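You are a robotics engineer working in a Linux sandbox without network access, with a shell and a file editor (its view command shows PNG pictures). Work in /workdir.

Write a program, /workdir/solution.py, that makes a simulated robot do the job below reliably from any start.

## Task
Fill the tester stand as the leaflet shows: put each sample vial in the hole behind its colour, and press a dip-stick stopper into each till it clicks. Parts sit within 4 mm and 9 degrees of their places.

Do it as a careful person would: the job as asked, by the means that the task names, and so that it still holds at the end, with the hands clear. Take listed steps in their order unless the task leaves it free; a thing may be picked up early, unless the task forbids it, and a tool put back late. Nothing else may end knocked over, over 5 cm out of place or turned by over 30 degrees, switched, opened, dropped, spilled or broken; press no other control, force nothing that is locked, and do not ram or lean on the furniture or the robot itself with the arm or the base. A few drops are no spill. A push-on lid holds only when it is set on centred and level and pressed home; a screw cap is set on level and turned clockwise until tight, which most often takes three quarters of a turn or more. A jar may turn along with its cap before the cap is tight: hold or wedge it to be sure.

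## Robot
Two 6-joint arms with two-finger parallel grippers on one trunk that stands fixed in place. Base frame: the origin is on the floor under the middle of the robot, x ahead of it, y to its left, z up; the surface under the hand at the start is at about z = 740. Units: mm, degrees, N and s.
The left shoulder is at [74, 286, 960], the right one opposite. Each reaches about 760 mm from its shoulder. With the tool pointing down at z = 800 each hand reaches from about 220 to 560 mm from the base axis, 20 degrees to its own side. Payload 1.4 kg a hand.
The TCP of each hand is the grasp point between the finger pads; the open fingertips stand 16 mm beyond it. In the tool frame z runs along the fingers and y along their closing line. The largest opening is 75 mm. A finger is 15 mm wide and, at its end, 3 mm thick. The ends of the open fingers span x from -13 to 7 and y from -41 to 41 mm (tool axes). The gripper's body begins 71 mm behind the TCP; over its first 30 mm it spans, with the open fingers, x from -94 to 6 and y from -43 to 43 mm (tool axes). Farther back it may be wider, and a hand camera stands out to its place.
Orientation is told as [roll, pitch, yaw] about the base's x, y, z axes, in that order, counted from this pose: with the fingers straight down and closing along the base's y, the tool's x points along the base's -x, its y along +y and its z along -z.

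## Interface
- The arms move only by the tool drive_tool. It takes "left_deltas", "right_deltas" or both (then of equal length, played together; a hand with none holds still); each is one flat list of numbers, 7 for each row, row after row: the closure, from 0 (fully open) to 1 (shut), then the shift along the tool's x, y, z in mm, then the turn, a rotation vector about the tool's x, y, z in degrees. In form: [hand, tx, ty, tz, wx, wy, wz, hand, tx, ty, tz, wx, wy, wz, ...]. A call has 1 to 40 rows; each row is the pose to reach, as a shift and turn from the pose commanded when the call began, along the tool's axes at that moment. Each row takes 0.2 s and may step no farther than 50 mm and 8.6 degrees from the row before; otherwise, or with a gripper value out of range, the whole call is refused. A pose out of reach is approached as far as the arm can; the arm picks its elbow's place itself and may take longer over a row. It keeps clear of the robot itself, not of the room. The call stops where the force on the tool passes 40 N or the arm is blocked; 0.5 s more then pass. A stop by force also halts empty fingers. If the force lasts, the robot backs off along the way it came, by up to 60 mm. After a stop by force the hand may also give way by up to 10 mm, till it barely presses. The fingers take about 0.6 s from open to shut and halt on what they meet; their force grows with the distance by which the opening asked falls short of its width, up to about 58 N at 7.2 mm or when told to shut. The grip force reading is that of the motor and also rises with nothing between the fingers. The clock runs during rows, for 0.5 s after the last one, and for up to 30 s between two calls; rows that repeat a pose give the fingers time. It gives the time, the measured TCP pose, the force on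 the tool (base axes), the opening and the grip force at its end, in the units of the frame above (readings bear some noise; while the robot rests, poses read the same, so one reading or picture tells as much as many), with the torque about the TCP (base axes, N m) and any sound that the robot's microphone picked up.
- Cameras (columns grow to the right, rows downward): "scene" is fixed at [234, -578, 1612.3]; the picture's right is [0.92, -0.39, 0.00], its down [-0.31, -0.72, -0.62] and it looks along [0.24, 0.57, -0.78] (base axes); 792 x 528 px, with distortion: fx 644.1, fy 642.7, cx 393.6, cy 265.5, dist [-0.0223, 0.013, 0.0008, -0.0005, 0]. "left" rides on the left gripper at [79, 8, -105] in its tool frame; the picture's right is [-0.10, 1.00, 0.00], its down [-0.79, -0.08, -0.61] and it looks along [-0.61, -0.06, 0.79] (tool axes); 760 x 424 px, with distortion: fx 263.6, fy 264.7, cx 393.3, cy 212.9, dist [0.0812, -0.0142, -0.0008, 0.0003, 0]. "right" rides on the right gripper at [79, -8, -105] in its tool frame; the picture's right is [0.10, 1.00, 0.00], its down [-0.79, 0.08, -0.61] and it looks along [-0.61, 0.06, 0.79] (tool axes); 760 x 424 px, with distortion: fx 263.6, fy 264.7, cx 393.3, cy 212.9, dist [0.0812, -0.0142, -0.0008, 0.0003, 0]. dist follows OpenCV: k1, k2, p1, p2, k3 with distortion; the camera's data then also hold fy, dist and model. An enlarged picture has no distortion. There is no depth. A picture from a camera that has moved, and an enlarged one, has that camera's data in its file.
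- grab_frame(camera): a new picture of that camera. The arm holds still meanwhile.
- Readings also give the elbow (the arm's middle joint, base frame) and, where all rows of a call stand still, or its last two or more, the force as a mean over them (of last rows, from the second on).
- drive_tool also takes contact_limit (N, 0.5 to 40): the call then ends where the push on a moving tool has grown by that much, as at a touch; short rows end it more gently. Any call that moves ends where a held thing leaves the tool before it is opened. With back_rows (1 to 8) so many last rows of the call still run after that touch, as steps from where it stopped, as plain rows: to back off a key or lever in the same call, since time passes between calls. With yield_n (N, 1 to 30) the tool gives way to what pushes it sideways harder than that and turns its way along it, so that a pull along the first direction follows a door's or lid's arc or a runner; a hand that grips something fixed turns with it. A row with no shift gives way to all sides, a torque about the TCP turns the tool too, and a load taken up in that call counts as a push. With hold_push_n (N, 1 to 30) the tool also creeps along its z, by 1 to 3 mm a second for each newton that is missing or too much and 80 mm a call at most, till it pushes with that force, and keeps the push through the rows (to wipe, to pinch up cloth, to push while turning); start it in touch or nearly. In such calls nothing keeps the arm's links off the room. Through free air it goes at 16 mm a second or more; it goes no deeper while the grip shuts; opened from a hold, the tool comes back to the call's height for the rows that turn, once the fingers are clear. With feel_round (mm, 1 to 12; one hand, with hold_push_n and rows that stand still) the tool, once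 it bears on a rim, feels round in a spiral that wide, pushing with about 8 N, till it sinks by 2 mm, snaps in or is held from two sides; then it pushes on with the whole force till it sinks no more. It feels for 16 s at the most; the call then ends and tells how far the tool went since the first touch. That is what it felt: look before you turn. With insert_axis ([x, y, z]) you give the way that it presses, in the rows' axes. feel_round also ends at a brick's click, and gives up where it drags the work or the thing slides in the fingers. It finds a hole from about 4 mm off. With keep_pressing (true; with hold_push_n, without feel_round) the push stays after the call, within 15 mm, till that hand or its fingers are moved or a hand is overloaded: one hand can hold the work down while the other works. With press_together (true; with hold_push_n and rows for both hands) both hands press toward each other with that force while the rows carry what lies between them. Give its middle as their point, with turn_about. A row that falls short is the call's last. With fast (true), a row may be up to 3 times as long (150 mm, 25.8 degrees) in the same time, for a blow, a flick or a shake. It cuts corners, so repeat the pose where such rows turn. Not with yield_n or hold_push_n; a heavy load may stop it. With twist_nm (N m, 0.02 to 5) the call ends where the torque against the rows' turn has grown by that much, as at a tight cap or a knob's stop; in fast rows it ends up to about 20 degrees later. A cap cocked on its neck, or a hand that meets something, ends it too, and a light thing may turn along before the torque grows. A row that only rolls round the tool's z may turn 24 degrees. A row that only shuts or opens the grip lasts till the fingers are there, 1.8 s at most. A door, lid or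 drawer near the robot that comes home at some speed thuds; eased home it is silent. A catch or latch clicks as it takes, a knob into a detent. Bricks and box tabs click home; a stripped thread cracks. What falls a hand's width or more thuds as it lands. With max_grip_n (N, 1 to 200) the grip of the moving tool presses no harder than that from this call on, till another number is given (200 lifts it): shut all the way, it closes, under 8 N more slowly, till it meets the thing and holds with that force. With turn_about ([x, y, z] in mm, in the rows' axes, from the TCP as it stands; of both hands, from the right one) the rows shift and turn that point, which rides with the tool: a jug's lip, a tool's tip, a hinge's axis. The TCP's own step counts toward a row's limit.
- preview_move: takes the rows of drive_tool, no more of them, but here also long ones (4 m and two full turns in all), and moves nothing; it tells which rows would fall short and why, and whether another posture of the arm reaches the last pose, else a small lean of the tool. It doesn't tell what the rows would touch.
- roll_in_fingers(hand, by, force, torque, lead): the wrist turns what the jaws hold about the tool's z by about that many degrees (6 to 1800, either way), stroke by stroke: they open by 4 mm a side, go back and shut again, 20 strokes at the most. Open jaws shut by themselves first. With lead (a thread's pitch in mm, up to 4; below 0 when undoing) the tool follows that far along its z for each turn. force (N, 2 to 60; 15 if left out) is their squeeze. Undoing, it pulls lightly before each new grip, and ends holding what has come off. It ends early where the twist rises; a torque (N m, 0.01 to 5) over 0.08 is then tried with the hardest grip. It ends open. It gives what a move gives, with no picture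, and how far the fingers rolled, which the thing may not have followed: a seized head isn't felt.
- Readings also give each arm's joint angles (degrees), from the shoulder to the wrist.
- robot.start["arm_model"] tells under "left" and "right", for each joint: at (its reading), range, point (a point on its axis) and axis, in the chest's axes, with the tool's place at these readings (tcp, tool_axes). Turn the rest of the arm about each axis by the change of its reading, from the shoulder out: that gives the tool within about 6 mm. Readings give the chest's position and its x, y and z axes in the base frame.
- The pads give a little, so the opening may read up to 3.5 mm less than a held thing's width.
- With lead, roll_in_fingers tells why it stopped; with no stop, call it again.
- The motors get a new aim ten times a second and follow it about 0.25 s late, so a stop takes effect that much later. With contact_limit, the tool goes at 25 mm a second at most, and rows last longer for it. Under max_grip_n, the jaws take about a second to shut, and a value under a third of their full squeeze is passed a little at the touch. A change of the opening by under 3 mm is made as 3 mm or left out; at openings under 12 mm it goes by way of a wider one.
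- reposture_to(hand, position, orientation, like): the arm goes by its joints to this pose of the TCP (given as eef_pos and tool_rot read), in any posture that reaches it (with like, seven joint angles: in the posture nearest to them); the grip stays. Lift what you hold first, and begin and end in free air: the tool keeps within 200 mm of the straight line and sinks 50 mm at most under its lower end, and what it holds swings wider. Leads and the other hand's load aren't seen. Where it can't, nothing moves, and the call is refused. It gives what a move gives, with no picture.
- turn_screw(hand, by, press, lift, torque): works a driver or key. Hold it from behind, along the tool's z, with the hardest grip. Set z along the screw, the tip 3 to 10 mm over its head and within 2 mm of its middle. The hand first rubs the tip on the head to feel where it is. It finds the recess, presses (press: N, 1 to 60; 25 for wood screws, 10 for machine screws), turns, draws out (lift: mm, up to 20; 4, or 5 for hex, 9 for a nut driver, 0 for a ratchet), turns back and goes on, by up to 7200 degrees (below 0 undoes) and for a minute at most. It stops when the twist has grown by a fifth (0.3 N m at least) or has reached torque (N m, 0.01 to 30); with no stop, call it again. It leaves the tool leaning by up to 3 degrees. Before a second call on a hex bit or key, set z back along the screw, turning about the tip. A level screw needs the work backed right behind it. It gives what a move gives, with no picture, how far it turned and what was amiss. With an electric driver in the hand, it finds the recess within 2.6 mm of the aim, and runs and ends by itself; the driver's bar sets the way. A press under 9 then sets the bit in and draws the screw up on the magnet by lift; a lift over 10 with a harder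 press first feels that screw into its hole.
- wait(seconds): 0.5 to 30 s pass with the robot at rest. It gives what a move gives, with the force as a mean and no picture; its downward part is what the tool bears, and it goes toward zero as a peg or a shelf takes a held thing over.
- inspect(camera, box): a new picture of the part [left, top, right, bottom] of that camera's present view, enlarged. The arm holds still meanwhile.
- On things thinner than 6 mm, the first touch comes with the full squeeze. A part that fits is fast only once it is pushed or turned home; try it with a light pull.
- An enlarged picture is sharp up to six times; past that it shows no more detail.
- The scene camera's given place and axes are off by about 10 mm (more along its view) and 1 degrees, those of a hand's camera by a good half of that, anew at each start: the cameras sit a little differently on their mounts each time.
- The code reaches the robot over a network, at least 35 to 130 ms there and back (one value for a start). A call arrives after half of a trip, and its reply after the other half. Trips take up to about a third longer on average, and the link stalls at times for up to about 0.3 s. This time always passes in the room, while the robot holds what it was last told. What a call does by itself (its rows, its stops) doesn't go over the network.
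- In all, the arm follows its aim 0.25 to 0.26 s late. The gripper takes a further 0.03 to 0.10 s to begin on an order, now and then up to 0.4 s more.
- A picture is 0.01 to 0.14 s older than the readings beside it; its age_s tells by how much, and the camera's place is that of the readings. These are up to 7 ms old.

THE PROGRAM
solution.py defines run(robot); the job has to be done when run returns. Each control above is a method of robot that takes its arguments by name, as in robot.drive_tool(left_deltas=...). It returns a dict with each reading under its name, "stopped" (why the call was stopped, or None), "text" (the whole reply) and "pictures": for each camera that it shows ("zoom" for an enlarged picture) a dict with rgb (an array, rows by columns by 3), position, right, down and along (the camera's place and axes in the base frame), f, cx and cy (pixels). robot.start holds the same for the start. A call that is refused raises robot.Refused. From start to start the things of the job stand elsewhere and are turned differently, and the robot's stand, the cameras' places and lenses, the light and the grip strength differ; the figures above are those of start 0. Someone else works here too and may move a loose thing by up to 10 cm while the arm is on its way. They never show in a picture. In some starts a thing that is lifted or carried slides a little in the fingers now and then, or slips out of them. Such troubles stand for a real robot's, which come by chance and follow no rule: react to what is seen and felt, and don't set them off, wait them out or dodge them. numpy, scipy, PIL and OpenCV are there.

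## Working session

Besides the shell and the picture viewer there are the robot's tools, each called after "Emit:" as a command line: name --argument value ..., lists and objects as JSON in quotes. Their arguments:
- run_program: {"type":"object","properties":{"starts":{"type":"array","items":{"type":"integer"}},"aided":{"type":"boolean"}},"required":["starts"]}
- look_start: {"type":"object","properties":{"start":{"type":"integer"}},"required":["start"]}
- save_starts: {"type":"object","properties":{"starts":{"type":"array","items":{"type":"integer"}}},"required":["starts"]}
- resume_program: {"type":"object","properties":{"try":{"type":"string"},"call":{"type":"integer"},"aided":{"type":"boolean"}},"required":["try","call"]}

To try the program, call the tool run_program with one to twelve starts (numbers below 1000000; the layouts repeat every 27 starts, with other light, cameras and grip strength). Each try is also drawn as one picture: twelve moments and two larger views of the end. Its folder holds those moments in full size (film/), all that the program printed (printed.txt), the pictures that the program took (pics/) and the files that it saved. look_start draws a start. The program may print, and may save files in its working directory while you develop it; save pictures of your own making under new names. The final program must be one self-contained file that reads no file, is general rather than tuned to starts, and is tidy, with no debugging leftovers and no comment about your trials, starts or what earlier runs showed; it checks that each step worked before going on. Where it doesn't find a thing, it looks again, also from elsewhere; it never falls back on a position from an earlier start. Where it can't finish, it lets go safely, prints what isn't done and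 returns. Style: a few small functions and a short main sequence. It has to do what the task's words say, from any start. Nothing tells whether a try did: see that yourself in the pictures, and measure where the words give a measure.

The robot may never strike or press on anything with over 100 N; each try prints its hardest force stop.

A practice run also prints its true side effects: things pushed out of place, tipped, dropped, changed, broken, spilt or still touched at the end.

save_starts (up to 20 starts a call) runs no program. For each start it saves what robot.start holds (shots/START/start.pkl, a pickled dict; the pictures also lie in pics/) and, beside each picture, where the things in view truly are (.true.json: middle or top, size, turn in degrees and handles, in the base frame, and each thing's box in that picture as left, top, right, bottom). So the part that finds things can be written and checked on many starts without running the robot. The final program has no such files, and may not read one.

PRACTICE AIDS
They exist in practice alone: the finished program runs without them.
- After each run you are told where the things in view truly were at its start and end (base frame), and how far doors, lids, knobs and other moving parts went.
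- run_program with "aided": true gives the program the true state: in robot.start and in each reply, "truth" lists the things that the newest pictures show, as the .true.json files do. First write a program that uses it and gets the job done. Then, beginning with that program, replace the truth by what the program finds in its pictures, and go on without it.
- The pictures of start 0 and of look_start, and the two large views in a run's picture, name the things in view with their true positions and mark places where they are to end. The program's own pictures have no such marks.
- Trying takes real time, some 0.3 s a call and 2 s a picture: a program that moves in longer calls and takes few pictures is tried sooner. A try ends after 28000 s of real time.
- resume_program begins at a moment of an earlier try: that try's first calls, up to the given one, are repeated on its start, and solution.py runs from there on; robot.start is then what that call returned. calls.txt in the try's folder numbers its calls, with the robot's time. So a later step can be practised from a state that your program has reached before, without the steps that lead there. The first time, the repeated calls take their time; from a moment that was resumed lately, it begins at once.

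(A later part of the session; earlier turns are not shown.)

```bash
cd /workdir && wc -l src/*.py && cat build.sh && cat src/a_base.py src/b_vision.py
```

```text
  104 src/a_base.py
  413 src/b_vision.py
  190 src/c_arm.py
  419 src/d_main.py
   40 src/dbg.py
 1166 total
#!/bin/bash
cd /workdir && cat src/a_base.py src/b_vision.py src/c_arm.py src/d_main.py $1 src/dbg.py > solution.py && python3 tmp/chk.py
"""Fill the tester stand: each vial behind its colour, then a stopper pressed into each.

Poses are 4 x 4 matrices in mm. The hand cameras measure the stand, the blocks and the
held part against their known shapes, and every move is made relative to that.
"""
from contextlib import suppress
from dataclasses import dataclass
from functools import cached_property
from types import SimpleNamespace

import cv2
import numpy as np
from numpy.linalg import inv, norm
from scipy.ndimage import gaussian_filter1d
from scipy.optimize import least_squares, linear_sum_assignment
from scipy.spatial.transform import Rotation

TABLE = 740.0
COLOURS = ("pink", "green", "yellow", "purple", "orange", "blue")
PAINT = {
    "pink": (220, 112, 155), "green": (45, 145, 78), "yellow": (228, 200, 45),
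    "purple": (128, 72, 165), "orange": (240, 125, 42), "blue": (48, 110, 195),
    "wood": (175, 135, 85), "marble": (135, 162, 140), "grey": (170, 170, 170),
    "white": (225, 225, 225), "dark": (12, 12, 12),
}
# hue, spread of the hue, least and most saturation
SHADES = {
    "pink": (336, 16, 0.3, 1), "green": (140, 22, 0.42, 1), "yellow": (51, 9, 0.55, 1),
    "purple": (276, 20, 0.3, 1), "orange": (23, 9, 0.66, 1), "blue": (214, 16, 0.42, 1),
    "wood": (33, 11, 0.3, 0.72), "marble": (135, 40, 0.08, 0.38),
}
RADIUS = 7.0                      # of a vial and of a stopper's head
VIAL_LENGTH = 46.0
BAND = (21.4, 38.5)               # a vial's coloured band, above its foot
HEAD = 11.0                       # height of a stopper's head
STEM = 38.0                       # plug and dip stick below the head
TIP = np.array([6.3, 0.0, 15.7])  # lowest corner of the leaning fingers, tool frame
STIFFNESS = [8e4] * 4 + [1e4] * 3  # of the joints, N mm per radian
WRIST = np.array([-44.0, 0.0, -240.0])
MOST_LEAN = 44.0                  # beyond it the hand's camera comes too low
CLEAR = 878.0                     # fingertip height at which a held part passes over everything
AJAR = 30.0                       # opening that fits round one part and between its neighbours
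DOWN = np.diag([-1.0, 1.0, -1.0])
AXES = np.eye(3)
UP = AXES[2]


class Trouble(Exception):
    """A step did not work."""


# ---------------------------------------------------------------- geometry

def frame(place=(0, 0, 0), axes=AXES):
    pose = np.eye(4)
    pose[:3, :3], pose[:3, 3] = axes, place
    return pose


def turn(degrees):
    return cv2.Rodrigues(np.radians(np.asarray(degrees, float)))[0]


def turn_of(axes):
    return Rotation.from_matrix(axes).as_rotvec(degrees=True)


def turn_about(point, degrees):
    axes = turn(degrees)
    return frame(point - axes @ point, axes)


def apply(pose, points):
    return np.asarray(points, float) @ pose[:3, :3].T + pose[:3, 3]


def raised(pose, height):
    return frame(UP * height) @ pose


def heading(vector):
    return np.degrees(np.arctan2(vector[1], vector[0]))


def righting(pose):
    """The turn that sets a pose's z axis upright."""
    axis = np.cross(pose[:3, 2], UP)
    return axis / (norm(axis) + 1e-9) * np.degrees(np.arccos(np.clip(pose[2, 2], -1, 1)))


def lattice(*ticks):
    return np.stack(np.meshgrid(*ticks), -1).reshape(-1, len(ticks))


def gap(start, end):
    """The shift (mm) and the turn (degrees) from one pose to another."""
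    return norm(end[:3, 3] - start[:3, 3]), norm(turn_of(end[:3, :3] @ start[:3, :3].T))


def between(start, end, share):
    axes = turn(share * turn_of(end[:3, :3] @ start[:3, :3].T)) @ start[:3, :3]
    return frame(start[:3, 3] + share * (end[:3, 3] - start[:3, 3]), axes)


# ---------------------------------------------------------------- pictures

def camera_pose(picture):
    axes = np.c_[picture["right"], picture["down"], picture["along"]]
    return frame(picture["position"], Rotation.from_matrix(axes).as_matrix())


def colour_cast(picture):
    """The tint that the camera gives to the grey table."""
    pixels = picture["rgb"][20:150, 150:600].reshape(-1, 3) + 1.0
    low, high = pixels.min(1), pixels.max(1)
    pixels = pixels[(low > 50) & (high < 250) & (low > 0.7 * high)]
    return np.median(pixels / pixels.mean(1, keepdims=True), 0) if len(pixels) else np.ones(3)


def sample(image, pixels):
    pixels = np.asarray(pixels, np.float32)
    if pixels.ndim == 2:
        return sample(image, pixels[None])[0]
    return cv2.remap(image, pixels, None, cv2.INTER_LINEAR)


def doubled(x, y):
    """A direction at twice its angle, so that opposite ones become alike."""
    return np.stack([x * x - y * y, 2 * x * y], -1)


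class View:
    """A picture, the camera's pose, and which pixels the fingers leave free."""

    def __init__(self, picture, cast, camera, hand, opening):
        self.rgb = (picture["rgb"] / cast).astype(np.float32)
        self.camera, self.hand = camera, hand
        self.focus = np.array([picture["f"], picture.get("fy", picture["f"])])
        self.centre = np.array([picture["cx"], picture["cy"]])
        self.distortion = picture.get("dist", np.zeros(5))
        self.free = np.zeros(self.rgb.shape[:2], np.float32)
        self.free[4:-4, 4:-4] = 1
        finger = np.array([[8, -1, 17], [-6, -1, 17], [8, 4, 17], [8, 30, -71], [-90, -1, -71]])
        for side in (-1, 1):
            self.hide(apply(hand, (finger + [0, opening / 2, 0]) * [1, side, 1]))
        self.masks = {}
        self.hsv = cv2.split(cv2.cvtColor(cv2.GaussianBlur(self.rgb, (0, 0), 0.8), cv2.COLOR_RGB2HSV))

    def project(self, points):
        local = apply(inv(self.camera), points)
        x, y = np.moveaxis(local[..., :2] / np.maximum(local[..., 2:], 1), -1, 0)
        k1, k2, p1, p2 = self.distortion[:4]
        r2 = np.minimum(x * x + y * y, 4)
        gain = 1 + k1 * r2 + k2 * r2 * r2
        bent = [x * gain + 2 * p1 * x * y + p2 * (r2 + 2 * x * x),
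                y * gain + p1 * (r2 + 2 * y * y) + 2 * p2 * x * y]
        return np.stack(bent, -1) * self.focus + self.centre

    def hide(self, corners):
        cv2.fillConvexPoly(self.free, cv2.convexHull(self.project(corners).astype(np.int32)), 0)

    def eye(self, pose):
        """The camera's place in a thing's own frame."""
        return apply(inv(pose), self.camera[:3, 3])

    @cached_property
    def grain(self):
        """At each pixel, the doubled direction across the edge that runs there."""
        light = np.log(cv2.GaussianBlur(self.rgb, (0, 0), 0.9) + 20)
        slopes = doubled(*np.gradient(light, axis=(1, 0))).mean(2)
        slopes = cv2.GaussianBlur(slopes, (0, 0), 1.2)
        return slopes / (norm(slopes, axis=2, keepdims=True) + 0.012 ** 2) * self.free[..., None]

    def mask(self, shade):
        if shade not in self.masks:
            hue, saturation, value = self.hsv
            bright = np.percentile(value[::4, ::4], 80)
            if shade == "dark":
                mask = value < 0.25 * bright
            elif shade == "white":
                mask = (saturation < 0.25) & (value > 0.35 * bright)
            elif shade == "band":
                mask = np.max([self.mask(colour) for colour in COLOURS], 0)
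            else:
                middle, spread, least, most = SHADES[shade]
                mask = ((abs((hue - middle + 180) % 360 - 180) < spread) & (saturation > least)
                        & (saturation <= most) & (value > 0.15 * bright))
            self.masks[shade] = mask * self.free
        return self.masks[shade]


# ---------------------------------------------------------------- edges and their fit
# An edge point is a row of: place, tangent, outward direction, expected change of tint.

def tint(rgb):
    rgb = np.asarray(rgb, float) + 6
    total = rgb.sum(-1, keepdims=True)
    return np.concatenate([rgb / total, np.log(total)], -1)


def contrast(inner, outer):
    step = tint(PAINT[inner]) - tint(PAINT[outer])
    step *= [0, 0, 0, 1] if "dark" in (inner, outer) else [1, 1, 1, 0]
    return step / (step @ step)


def line(start, end, outward, change, spacing=3.0):
    way = np.subtract(end, start, dtype=float)
    length = norm(way)
    steps = np.linspace(0.6 * spacing, length - 0.6 * spacing, max(2, int(length / spacing)))
    return [np.concatenate([start + way * s / length, way / length, outward, change]) for s in steps]


def arc(centre, radius, towards, rise, change, count=10):
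    """The part of a level circle on the side given; rise 0 points outward, +-1 up or down."""
    edges = []
    for angle in np.radians(heading(towards) + np.linspace(-65, 65, count)):
        out = np.array([np.cos(angle), np.sin(angle), 0])
        edges.append(np.concatenate([centre + radius * out, [-out[1], out[0], 0],
                                     UP * rise if rise else out, change]))
    return edges


def flanks(foot, radius, height, eye, change):
    """Both sides of an upright cylinder's outline."""
    sight = (eye - foot)[:2]
    edges = []
    for side in (-1, 1):
        angle = np.radians(heading(sight)) + side * np.arccos(min(1, radius / norm(sight)))
        out = np.array([np.cos(angle), np.sin(angle), 0])
        edges += line(foot + radius * out, foot + radius * out + UP * height, out, change, 1.3)
    return edges


def box_outline(size, eye, change):
    """A box's outline, but for the edges of faces seen too flat to show their colour."""
    half = np.array(size) / 2
    sight = eye - UP * half[2]
    edges = []
    for k, i, j in ((0, 1, 2), (1, 2, 0), (2, 0, 1)):
        for a, b in ((-1, -1), (-1, 1), (1, -1), (1, 1)):
            hidden, shown = sorted([a * sight[i] - half[i], b * sight[j] - half[j]])
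            if hidden < 0 and shown > 0.2 * norm(sight):
                out = a * AXES[i] + b * AXES[j]
                middle = UP * half[2] + out * half
                edges += line(middle - half * AXES[k], middle + half * AXES[k], out, change)
    return edges


def band_edges(foot, eye, colour):
    low, high = foot + UP * BAND[0], foot + UP * BAND[1]
    change = contrast(colour, "grey")
    return (flanks(low, RADIUS + 0.2, BAND[1] - BAND[0], eye, change)
            + arc(low, RADIUS + 0.2, eye - foot, -1, change) + arc(high, RADIUS + 0.2, eye - foot, 1, change))


def head_edges(foot, eye):
    change = contrast("white", "wood")
    return (flanks(foot, RADIUS, HEAD, eye, change) + arc(foot, RADIUS, eye - foot, -1, change)
            + arc(foot + UP * HEAD, RADIUS, foot - eye, 1, change))


def unhidden(edges, eye, posts):
    """The edge points that none of the upright parts, given by their tops, hides."""
    edges = np.array(edges)
    sight = eye - edges[:, :3]
    flat = (sight[:, :2] ** 2).sum(1)
    keep = np.ones(len(edges), bool)
    for top in posts:
        away = top[:2] - edges[:, :2]
        share = (away * sight[:, :2]).sum(1) / flat
        miss = norm(away - share[:, None] * sight[:, :2], axis=1)
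        entry = share - np.sqrt(np.maximum((RADIUS + 1) ** 2 - miss ** 2, 0) / flat)
        keep &= ~((miss < RADIUS + 1) & (entry > 0) & (edges[:, 2] + entry * sight[:, 2] < top[2] + 1))
    return edges[keep]


def outline(view, pose, edges):
    """For each edge point: its place, its pixel and its outward normal in the picture."""
    points = apply(pose, edges[:, :3])
    pixels = view.project(points)
    along, outward = (view.project(points + 0.1 * edges[:, k:k + 3] @ pose[:3, :3].T) - pixels for k in (3, 6))
    along /= norm(along, axis=1, keepdims=True) + 1e-9
    normal = along[:, ::-1] * [1, -1]
    return points, pixels, normal * np.sign((outward * normal).sum(1))[:, None]


def sweep(view, pose, model, shifts):
    """For each of many shifts of a small model: how well edges of any colour run along its own."""
    _, pixels, normal = outline(view, pose, np.array(model(view.eye(pose))))
    moves = view.project(pose[:3, 3] + shifts) - view.project(pose[:3, 3])
    return (sample(view.grain, pixels + moves[:, None]) * doubled(*normal.T)).sum(2).mean(1)


def find_edges(view, pose, edges, span):
    """For each edge point: its place, its normal in the picture and the way to the real edge."""
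    points, pixels, normal = outline(view, pose, edges)
    steps = np.arange(-int(2 * span) - 10, int(2 * span) + 11) / 2
    across = pixels[:, None] + normal[:, None] * steps[:, None]
    profile = np.mean([sample(view.rgb, across + normal[:, None, ::-1] * [k, -k]) for k in range(-2, 3)], 0)
    rows = np.arange(len(edges))

    def fall(values):
        return -8 * gaussian_filter1d(values.sum(2), 2, axis=1, order=1, mode="nearest")

    # The tint, which shading leaves alone, picks the edge; the plain colours then place it.
    drop = fall(tint(profile) * edges[:, None, 9:])
    peak = (drop >= np.roll(drop, 1, 1)) & (drop > np.roll(drop, -1, 1)) & (drop > 0.22)
    peak &= (abs(steps) <= span) & (sample(view.free, across) > 0.5)
    best = np.where(peak, np.minimum(drop, 1) * np.exp(-0.5 * (steps / span) ** 2), -abs(steps)).argmax(1)
    found = peak[rows, best]
    drop = fall(profile * (profile[rows, best - 5] - profile[rows, best + 5])[:, None])
    best = np.where(abs(steps - steps[best, None]) <= 1.5, drop, -np.inf).argmax(1)
    a, b, c = (drop[rows, best + k] for k in (-1, 0, 1))
    offset = steps[best] + np.clip(0.25 * (a - c) / np.minimum(a - 2 * b + c, -1e-9), -0.5, 0.5)
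    return points, normal, offset, found


def fit(view, pose, model, leeway, spans=(6, 6, 3, 3, 1.5, 1), axes=AXES):
    """Move a pose till the model's edges lie on the picture's; also gives the share that do.

    leeway: how far it may plausibly shift along (mm) and turn about (degrees) the axes.
    """
    prior, moved = np.diag(1 / np.square(np.array(leeway, float))), np.zeros(6)
    edges = np.array(model(view.eye(pose)))
    for span in spans:
        scale = view.focus[0] / np.median(norm(edges[:, :3] - view.eye(pose), axis=1))
        span = max(span * scale, 2.5)
        points, normal, offset, found = find_edges(view, pose, edges, span)
        if found.sum() < 10:
            return pose, 0.0
        pixels, pivot = view.project(points), points[found].mean(0)
        ways = list(axes.T) + [np.radians(np.cross(axis, points - pivot)) for axis in axes.T]
        slope = np.stack([100 * ((view.project(points + way / 100) - pixels) * normal).sum(1) for way in ways], 1)
        step = np.zeros(6)
        for noise in np.maximum(span * np.array([1, 0.7, 0.5, 0.35, 0.25, 0.25]), 0.6):
            weight = found / (1 + ((offset - slope @ step) / noise) ** 2) ** 2 / min(noise, 2) ** 2
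            weight *= min(1, 40 / found.sum())
            step = np.linalg.solve(slope.T @ (slope * weight[:, None]) + prior,
                                   slope.T @ (weight * offset) - prior @ moved)
        moved += step
        pose = frame(axes @ step[:3]) @ turn_about(pivot, axes @ step[3:]) @ pose
    close = found & (abs(offset - slope @ step) < max(1.2, 0.6 * scale))
    return pose, close.sum() / max((sample(view.free, pixels) > 0.5).sum(), min(60, 0.5 * len(edges)))


def search(view, marks, middle, reach, yaws, count=5, cell=3.0):
    """The poses on the table where most marks (x, y, z, shade, weight) meet their shade."""
    pad, size = int(130 / cell), 2 * int(reach / cell) + 1
    ticks = (np.arange(size + 2 * pad) - pad - size // 2) * cell
    grid = np.dstack([*np.meshgrid(ticks, ticks, indexing="ij"), np.zeros((len(ticks),) * 2)]) + middle
    pixels = {z: view.project(grid + UP * z) for z in {mark[2] for mark in marks}}
    maps = {(z, shade): cv2.GaussianBlur(sample(view.mask(shade), pixels[z]), (0, 0), 0.8)
            for z, shade in {mark[2:4] for mark in marks}}
    turns = [turn(UP * yaw) for yaw in yaws]
    scores = np.zeros((len(turns), size, size), np.float32)
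    for score, axes in zip(scores, turns):
        cells = np.round(np.array([mark[:2] for mark in marks]) @ axes[:2, :2].T / cell).astype(int) + pad
        for (i, j), mark in zip(cells, marks):
            score += mark[4] * maps[mark[2:4]][i:i + size, j:j + size]
    best, poses, apart = scores.max(0), [], min(12, size // 8)
    for _ in range(count):
        i, j = np.unravel_index(best.argmax(), best.shape)
        poses.append(frame(grid[i + pad, j + pad], turns[scores[:, i, j].argmax()]))
        best[max(0, i - apart):i + apart + 1, max(0, j - apart):j + apart + 1] = -np.inf
    return poses


# ---------------------------------------------------------------- the things on the table

def ring(radius, height):
    return [turn(UP * angle) @ [radius, 0, height] for angle in range(0, 360, 30)]


@dataclass
class Part:
    """A part in the fingers, with its pose in the hand."""
    colour: str
    pose: np.ndarray


class Vial(Part):
    """Heights count from its foot."""
    name, shade = "vial", "band"
    top, middle, grasp, end, seat = VIAL_LENGTH, 32.0, 34.0, 0.0, 0.0
    steps = ((56, 9), (35, 4), (26, 2))    # heights over the seat, and the miss allowed at each
    hull = ring(RADIUS + 0.5, 0) + ring(RADIUS + 0.5, VIAL_LENGTH)
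    doubt = 3.0                            # a shift of its end that calls for more looks
    trust = 0.7                            # the share of a smaller one that is believed
    proud = 7.0                            # stopping higher over its seat, it has not gone in

    def measure(self, view):
        """Its pose in the hand, from its coloured band."""
        fits = [fit(view, view.hand @ self.pose @ frame(-UP * slide),
                    lambda eye: band_edges(np.zeros(3), eye, self.colour),
                    (4, 2, 4, 1, 6, 1), (3, 3, 1.5, 1, 0.5), view.hand[:3, :3]) for slide in (0, 6, 12, -6)]
        pose, quality = max(fits, key=lambda found: min(found[1], 0.9))
        return inv(view.hand) @ pose if quality > 0.6 else self.pose


class Stopper(Part):
    """Heights count from the underside of its head."""
    name, shade = "stopper", "white"
    top, middle, grasp, end, seat = HEAD, 6.0, 1.5, -STEM, VIAL_LENGTH
    steps = ((59, 9), (46, 2), (28, 4), (13, 1.5))
    hull = ring(RADIUS + 0.5, -3) + ring(RADIUS + 0.5, HEAD) + ring(1, -STEM)
    doubt, trust, proud = 2.5, 0.0, 4.2

    def measure(self, view):
        """Its pose in the hand, from the near rim of its head and the end of its stick."""
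        def colours(*place):
            return sample(smooth, view.project(apply(pose, np.stack(np.broadcast_arrays(*place), -1))))

        def step(a, b):
            return norm(gaussian_filter1d(a - b, 1.5, axis=1), axis=2) / np.median(a[:, :50])

        def slipped(roll, tilt, slide):
            return turn_about(UP * self.middle, [roll, tilt, 0]) @ frame(UP * slide)

        pose, smooth = view.hand @ self.pose, cv2.GaussianBlur(view.rgb, (0, 0), 1.2)
        ys, zs = np.arange(-3, 3.1, 0.5), np.arange(HEAD - 8, HEAD + 5, 0.1)[:, None]
        xs = -np.sqrt(RADIUS ** 2 - ys ** 2)
        rim = zs[(colours(xs, ys, zs - 0.7) - colours(xs, ys, zs + 0.7)).sum((1, 2)).argmax(), 0]
        zs = -np.arange(12, 56, 0.25)
        ys = np.array([y + slope * zs for y in np.arange(-1, 1.1, 0.2) for slope in np.arange(-0.08, 0.08, 0.005)])
        sides = np.sqrt(np.prod([step(colours(0, ys + 0.6 * k, zs), colours(0, ys + 1.35 * k, zs))
                                 for k in (-1, 1)], 0))
        stick = np.minimum(sides[:, :80], 0.3).sum(1).argmax()
        core = np.mean([colours(0, ys + k, zs) for k in (-0.3, 0, 0.3)], 0)
        breaks = np.pad(step(core[:, :-4], core[:, 4:])[stick], 2)
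        end = 40 + np.cumsum((np.minimum(sides[stick] / 0.09, 2) - 1 - 200 * np.maximum(breaks - 0.1, 0))[42:]).argmax()
        end += breaks[end:end + 8].argmax()
        seen = view.project(apply(pose, [[-RADIUS, 0, rim + 0.3], [0, ys[stick, end], zs[end]]]))
        marks = [[-RADIUS, 0, HEAD], [-1, 0, -STEM]]
        slip = least_squares(lambda s: (view.project(apply(pose @ slipped(*s), marks)) - seen).ravel(), np.zeros(3))
        return self.pose @ slipped(*slip.x)


class Stand:
    name, size = "tester stand", (216, 64, 26)
    seats = [np.array([34 * (i - 2.5), 10.0, 8.0]) for i in range(6)]

    def __init__(self):
        self.pose = None
        self.filled = set()

    def marks(self):
        marks = []
        for i, (x, y, _) in enumerate(self.seats):
            marks += [(x - 7, -18, 26, COLOURS[i], 1), (x + 7, -18, 26, COLOURS[i], 1),
                      (x + 17, y, 26, "marble", 0.3), (x, 26, 26, "marble", 0.3),
                      (x, y, 34, COLOURS[i], 1) if i in self.filled else (x, y, 26, "dark", 1)]
        return marks

    def edges(self, eye):
        edges = box_outline(self.size, eye, contrast("marble", "grey"))
        for i, seat in enumerate(self.seats):
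            label, change = np.array([seat[0], -18, 26]), contrast(COLOURS[i], "marble")
            for out, along in ((9 * AXES[1], 14.5 * AXES[0]), (14.5 * AXES[0], 9 * AXES[1])):
                for side in (out, -out):
                    edges += line(label + side - along, label + side + along, side, change)
            if i in self.filled:
                edges += band_edges(seat, eye, COLOURS[i])[::2]
            else:
                edges += arc(np.append(seat[:2], 23.8), 7.6, seat - eye, 0, contrast("dark", "marble"))
        return unhidden(edges, eye, [self.seats[i] + UP * VIAL_LENGTH for i in self.filled])


class Block:
    """A wooden block with six holes for vials or for stoppers."""

    def __init__(self, kind, height, seat_height, bore, shades):
        self.kind, self.name, self.size, self.pose = kind, f"{kind.name} block", (110, 72, height), None
        self.seats = [np.array([38.0 * i, 19.0 * j, seat_height]) for j in (-1, 1) for i in (-1, 0, 1)]
        self.holes = [np.append(seat[:2], height) for seat in self.seats]
        self.bore, self.shades, self.parts = bore, list(shades), dict(enumerate(shades))

    def marks(self):
        top = self.size[2]
        marks = [(*(seat + UP * self.kind.middle), self.kind.shade, len(self.shades) / 3) for seat in self.seats]
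        marks += [(x, y, z, "wood", 0.5) for x in (-50, -19, 19, 50) for y in (-31, 0, 31) for z in (3, top)]
        beside = [(x, y) for x in (-50, 0, 50) for y in (-44, 44)] + [(x, y) for x in (-63, 63) for y in (-25, 25)]
        return marks + [(x, y, z, "wood", -0.5) for x, y in beside for z in (3, top)]

    def edges(self, eye):
        def against_wood(edge):
            spot = eye + (edge[:3] - eye) * (self.size[2] - eye[2]) / (edge[2] - eye[2])
            return all(abs(spot[:2]) < np.array(self.size[:2]) / 2 - 1)

        edges = box_outline(self.size, eye, contrast("wood", "grey"))
        for i, hole in enumerate(self.holes):
            if i not in self.parts:
                edges += arc(hole, self.bore, eye - hole, 0, [0, 0, 0, -1], 14)
        for i, shade in self.parts.items():
            if shade == "white":
                edges += filter(against_wood, head_edges(self.seats[i], eye))
            else:
                edges += band_edges(self.seats[i], eye, shade)
        return unhidden(edges, eye, [self.seats[i] + UP * self.kind.top for i in self.parts])

    def take_stock(self, view, pose):
        """Work out which seat each of the remaining parts stands on, if on any."""
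        eye = view.eye(pose)
        fronts = [np.array(arc(seat + UP * self.kind.middle, RADIUS, eye - seat, 0, []))[2:-2] for seat in self.seats]

        def cover(mask, front):
            return sample(mask, view.project(apply(pose, front[:, :3]))).sum() if len(front) else 0

        scores = np.array([[cover(view.mask(shade), front) for shade in self.shades] for front in fronts])
        pairs = dict(zip(*linear_sum_assignment(scores, maximize=True)))
        self.parts = {}
        for i, j in pairs.items():
            in_sight = unhidden(fronts[i], eye, [self.seats[k] + UP * self.kind.top for k in pairs if k != i])
            if scores[i, j] >= 0.3 * (cover(view.free, in_sight) - 2):
                self.parts[int(i)] = self.shades[j]
```

```bash
cd /workdir && cat src/c_arm.py
```

```text
# ---------------------------------------------------------------- an arm

def leaning(lean):
    """The hand with its fingertips at the origin, pointing down and by so many degrees along x."""
    return frame(axes=turn([0, -lean, 0]) @ DOWN) @ frame(-TIP)


class Arm:
    """Moves one hand and looks through its camera, with the readings' errors taken out."""

    def __init__(self, robot, side):
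        self.robot, self.side, self.reply = robot, side, robot.start
        self.shoulder = np.add(robot.start["arm_model"][side]["point"][0], robot.start["chest position"])
        self.shoulder[2] = robot.start["chest position"][2]
        self.read = self.read_pose()
        self.aim = self.read.copy()
        self.closure = 0.0
        self.held, self.clicked = None, False
        self.trim = np.zeros(3)
        picture = robot.start["pictures"][side]
        self.cast = colour_cast(picture)
        self.mount = inv(self.read) @ camera_pose(picture)
        self.lens = self.mount.copy()     # the camera, as measured against the fingertips
        self.slant = np.eye(4)            # the true hand in the frame of the one that is read

    def reading(self, name):
        return np.array(self.reply[f"{self.side}_{name}"], float)

    def read_pose(self):
        axes = Rotation.from_euler("xyz", self.reading("tool_rot"), degrees=True).as_matrix()
        return frame(self.reading("eef_pos"), axes @ DOWN)

    @property
    def pose(self):
        return self.read @ self.slant

    @property
    def tip(self):
        return apply(self.pose, TIP)

    def stretch(self, point):
        return norm((point - self.shoulder)[:2])

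    def slack(self, pose):
        """How much farther the arm could stretch with the hand at this pose."""
        wrist = apply(pose @ inv(self.slant), WRIST)
        return 498 - np.hypot(self.stretch(wrist) - 20, wrist[2] - self.shoulder[2])

    def spare(self, *points, lean=MOST_LEAN):
        """The reach to spare when working over the farthest of some points."""
        return self.slack(self.over(np.append(max(points, key=self.stretch)[:2], 835), lean))

    def lean_for(self, *points):
        """The least lean of the hand with which it can work over all these points."""
        return next((lean for lean in range(25, 48) if self.spare(*points, lean=lean) > 0), 48)

    def facing(self, point):
        """An upright pose at a point, its x axis pointing away from the shoulder."""
        return frame(point, turn(UP * heading(point - self.shoulder)))

    def over(self, point, lean):
        """The hand's pose with the fingertips at a point, leaning away from the shoulder."""
        return self.facing(point) @ leaning(lean)

    def drive(self, poses, **options):
        """Send the hand through poses as they are read, a row or more to each."""
        path = []
        for start, end in zip([self.aim] + poses, poses):
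            count = 1 + int(max(np.divide(gap(start, end), (45, 8))))
            path += [between(start, end, (k + 1) / count) for k in range(count)]
        while path:
            steps = [inv(self.aim) @ pose for pose in path[:40]]
            rows = [float(x) for step in steps for x in (self.closure, *step[:3, 3], *turn_of(step[:3, :3]))]
            self.reply = self.robot.drive_tool(**{f"{self.side}_deltas": rows}, **options)
            self.read, self.aim, path = self.read_pose(), path[:40][-1], path[40:]
            heard = str(self.reply.get("heard"))
            self.clicked = "snap" in heard or (self.clicked and "pop" not in heard)
            if self.reply["stopped"] or "out of reach" in self.reply["text"]:
                self.aim, path = self.read, []

    def move(self, goal, pace=28.0):
        """Go straight to a pose, easing in and out; pace is the mean step of a row in mm."""
        tip = apply(goal, TIP)
        for _ in range(15):
            if self.slack(goal) < -3:
                goal = turn_about(tip, -self.facing(tip)[:3, 1]) @ goal
        goal = frame(self.trim) @ goal @ inv(self.slant)
        way, twist = gap(self.aim, goal)
        count = 1 + int(max(way / pace, twist / 5, np.sqrt(way) / 2))
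        shares = [s * s * (3 - 2 * s) for s in np.arange(1, count + 1) / count] + [1]
        self.drive([between(self.aim, goal, share) for share in shares])
        if tip[2] > CLEAR - 14 and max(np.divide(gap(self.aim, self.read), (16, 2.5))) > 1:
            self.aim = self.read      # so far off in free air, the robot has taken another aim

    def miss(self, goal, point=TIP):
        """By how much a point that rides with the hand is off its place."""
        return apply(self.pose, point) - apply(goal, point)

    def ease(self, goal, point=TIP):
        """Go slowly to a pose in free air, and learn what the soft joints fall short by."""
        self.move(goal, 12)
        if self.miss(goal, point)[2] > 7.5:
            raise Trouble("something is in the way")
        self.trim = 0.9 * self.trim - 0.3 * np.clip(self.miss(goal, point), -4, 4)

    def nudge(self, shift):
        """Shift slowly by so much away from the shoulder, to the left and up."""
        self.move(frame(self.facing(self.tip)[:3, :3] @ shift) @ self.pose, 5)

    def rise(self):
        for height in (CLEAR - 38, CLEAR):
            if self.tip[2] < height - 14:
                self.move(raised(self.pose, height - self.tip[2]), 10)

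    def park(self):
        self.rise()
        rest = self.shoulder + [230, self.shoulder[1] / 4, -10]
        if norm(self.tip - rest) > 40:
            self.move(self.over(rest, 5))

    def straining(self, pose, force):
        """The aim at which the soft joints push with a force while the hand is held at a pose."""
        model = self.robot.start["arm_model"][self.side]
        tip, chain, bend = apply(self.read, TIP), frame(self.reply["chest position"]), np.eye(4)
        for point, axis, at, angle, stiffness in zip(model["point"], model["axis"], model["at"],
                                                     self.reading("joint angles"), STIFFNESS):
            pivot, way = apply(chain, point), chain[:3, :3] @ axis
            bend = bend @ turn_about(pivot, way * np.degrees(way @ np.cross(tip - pivot, force) / stiffness))
            chain = chain @ turn_about(np.array(point), np.multiply(axis, angle - at))
        return pose @ inv(self.read) @ bend @ self.read

    def grip(self, force):
        self.closure = 1.0
        self.drive([self.aim] * 3, max_grip_n=force)

    def release(self, opening=AJAR):
        """Open the fingers where the hand is, and take all strain off the joints."""
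        self.closure = 1 - opening / 75
        self.drive([self.read] * 3)

    def look(self, point=None, zoom=1.0):
        """A view of the hand's camera: all of it, or enlarged round a point."""
        if point is None:
            picture = self.robot.grab_frame(camera=self.side)["pictures"][self.side]
        else:
            whole = self.robot.start["pictures"][self.side]
            size = np.array(whole["rgb"].shape[1::-1])
            local = apply(inv(self.pose @ self.lens), point)
            pixel = local[:2] / max(local[2], 1) * whole["f"] + [whole["cx"], whole["cy"]]
            corner = np.clip(pixel - size / zoom / 2, 0, size - size / zoom)
            box = [int(x) for x in (*corner, *(corner + size / zoom))]
            picture = self.robot.inspect(camera=self.side, box=box)["pictures"]["zoom"]
        self.read = camera_pose(picture) @ inv(self.mount)
        return View(picture, self.cast, self.pose @ self.lens, self.pose, self.reading("width"))

    def look_past(self, point=None, zoom=1.0):
        """A view that leaves out what the held part hides."""
        view = self.look(point, zoom)
        if self.held:
            view.hide(apply(view.hand @ self.held.pose, self.held.hull))
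        return view

    def measure_lens(self, views):
        """Find the camera's true place from the open fingertips, which are dark in every view."""
        sight = TIP - self.lens[:3, 3]
        onward = np.cross(AXES[1], sight) / norm(sight[::2])
        ys, steps = np.arange(-65, 65, 0.1), np.arange(-35, 25, 0.1)
        plane = TIP + ys[None, :, None] * AXES[1] + steps[:, None, None] * onward
        greys = [sample(view.hsv[2], view.project(apply(view.hand, plane))) for view in views]
        dark = np.all([(grey < np.mean(np.percentile(grey[grey > 0], [5, 70]))) & (grey > 0) for grey in greys], 0)
        labels = cv2.connectedComponents(cv2.morphologyEx(np.uint8(dark), cv2.MORPH_OPEN, np.ones((9, 9))))[1]
        tips = []
        for half in (ys < 0, ys > 0):
            rows, columns = np.nonzero(labels == 1 + np.bincount(labels[:120, half].ravel(), minlength=2)[1:].argmax())
            if not len(rows) or not 15 < np.ptp(columns[rows > rows.max() - 15]) < 60:
                return False
            tips.append((ys[columns[rows > rows.max() - 8]].mean(), steps[rows.max()]))
        (y, step), (apart, skew) = np.mean(tips, 0), np.subtract(tips[1], tips[0])
        if abs(skew) > 3 or not 60 < apart < 100:
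            return False
        self.lens[:3, 3] = TIP - (sight + y * AXES[1] + step * onward) * (self.reading("width") + 3.2) / apart
        return True

    def level(self, pose, gain=1.0):
        """Learn the hand's slant from a thing that stands level; gives its corrected pose."""
        change = turn_about(self.pose[:3, 3], gain * righting(pose))
        self.slant = inv(self.read) @ change @ self.pose
        return change @ pose
```

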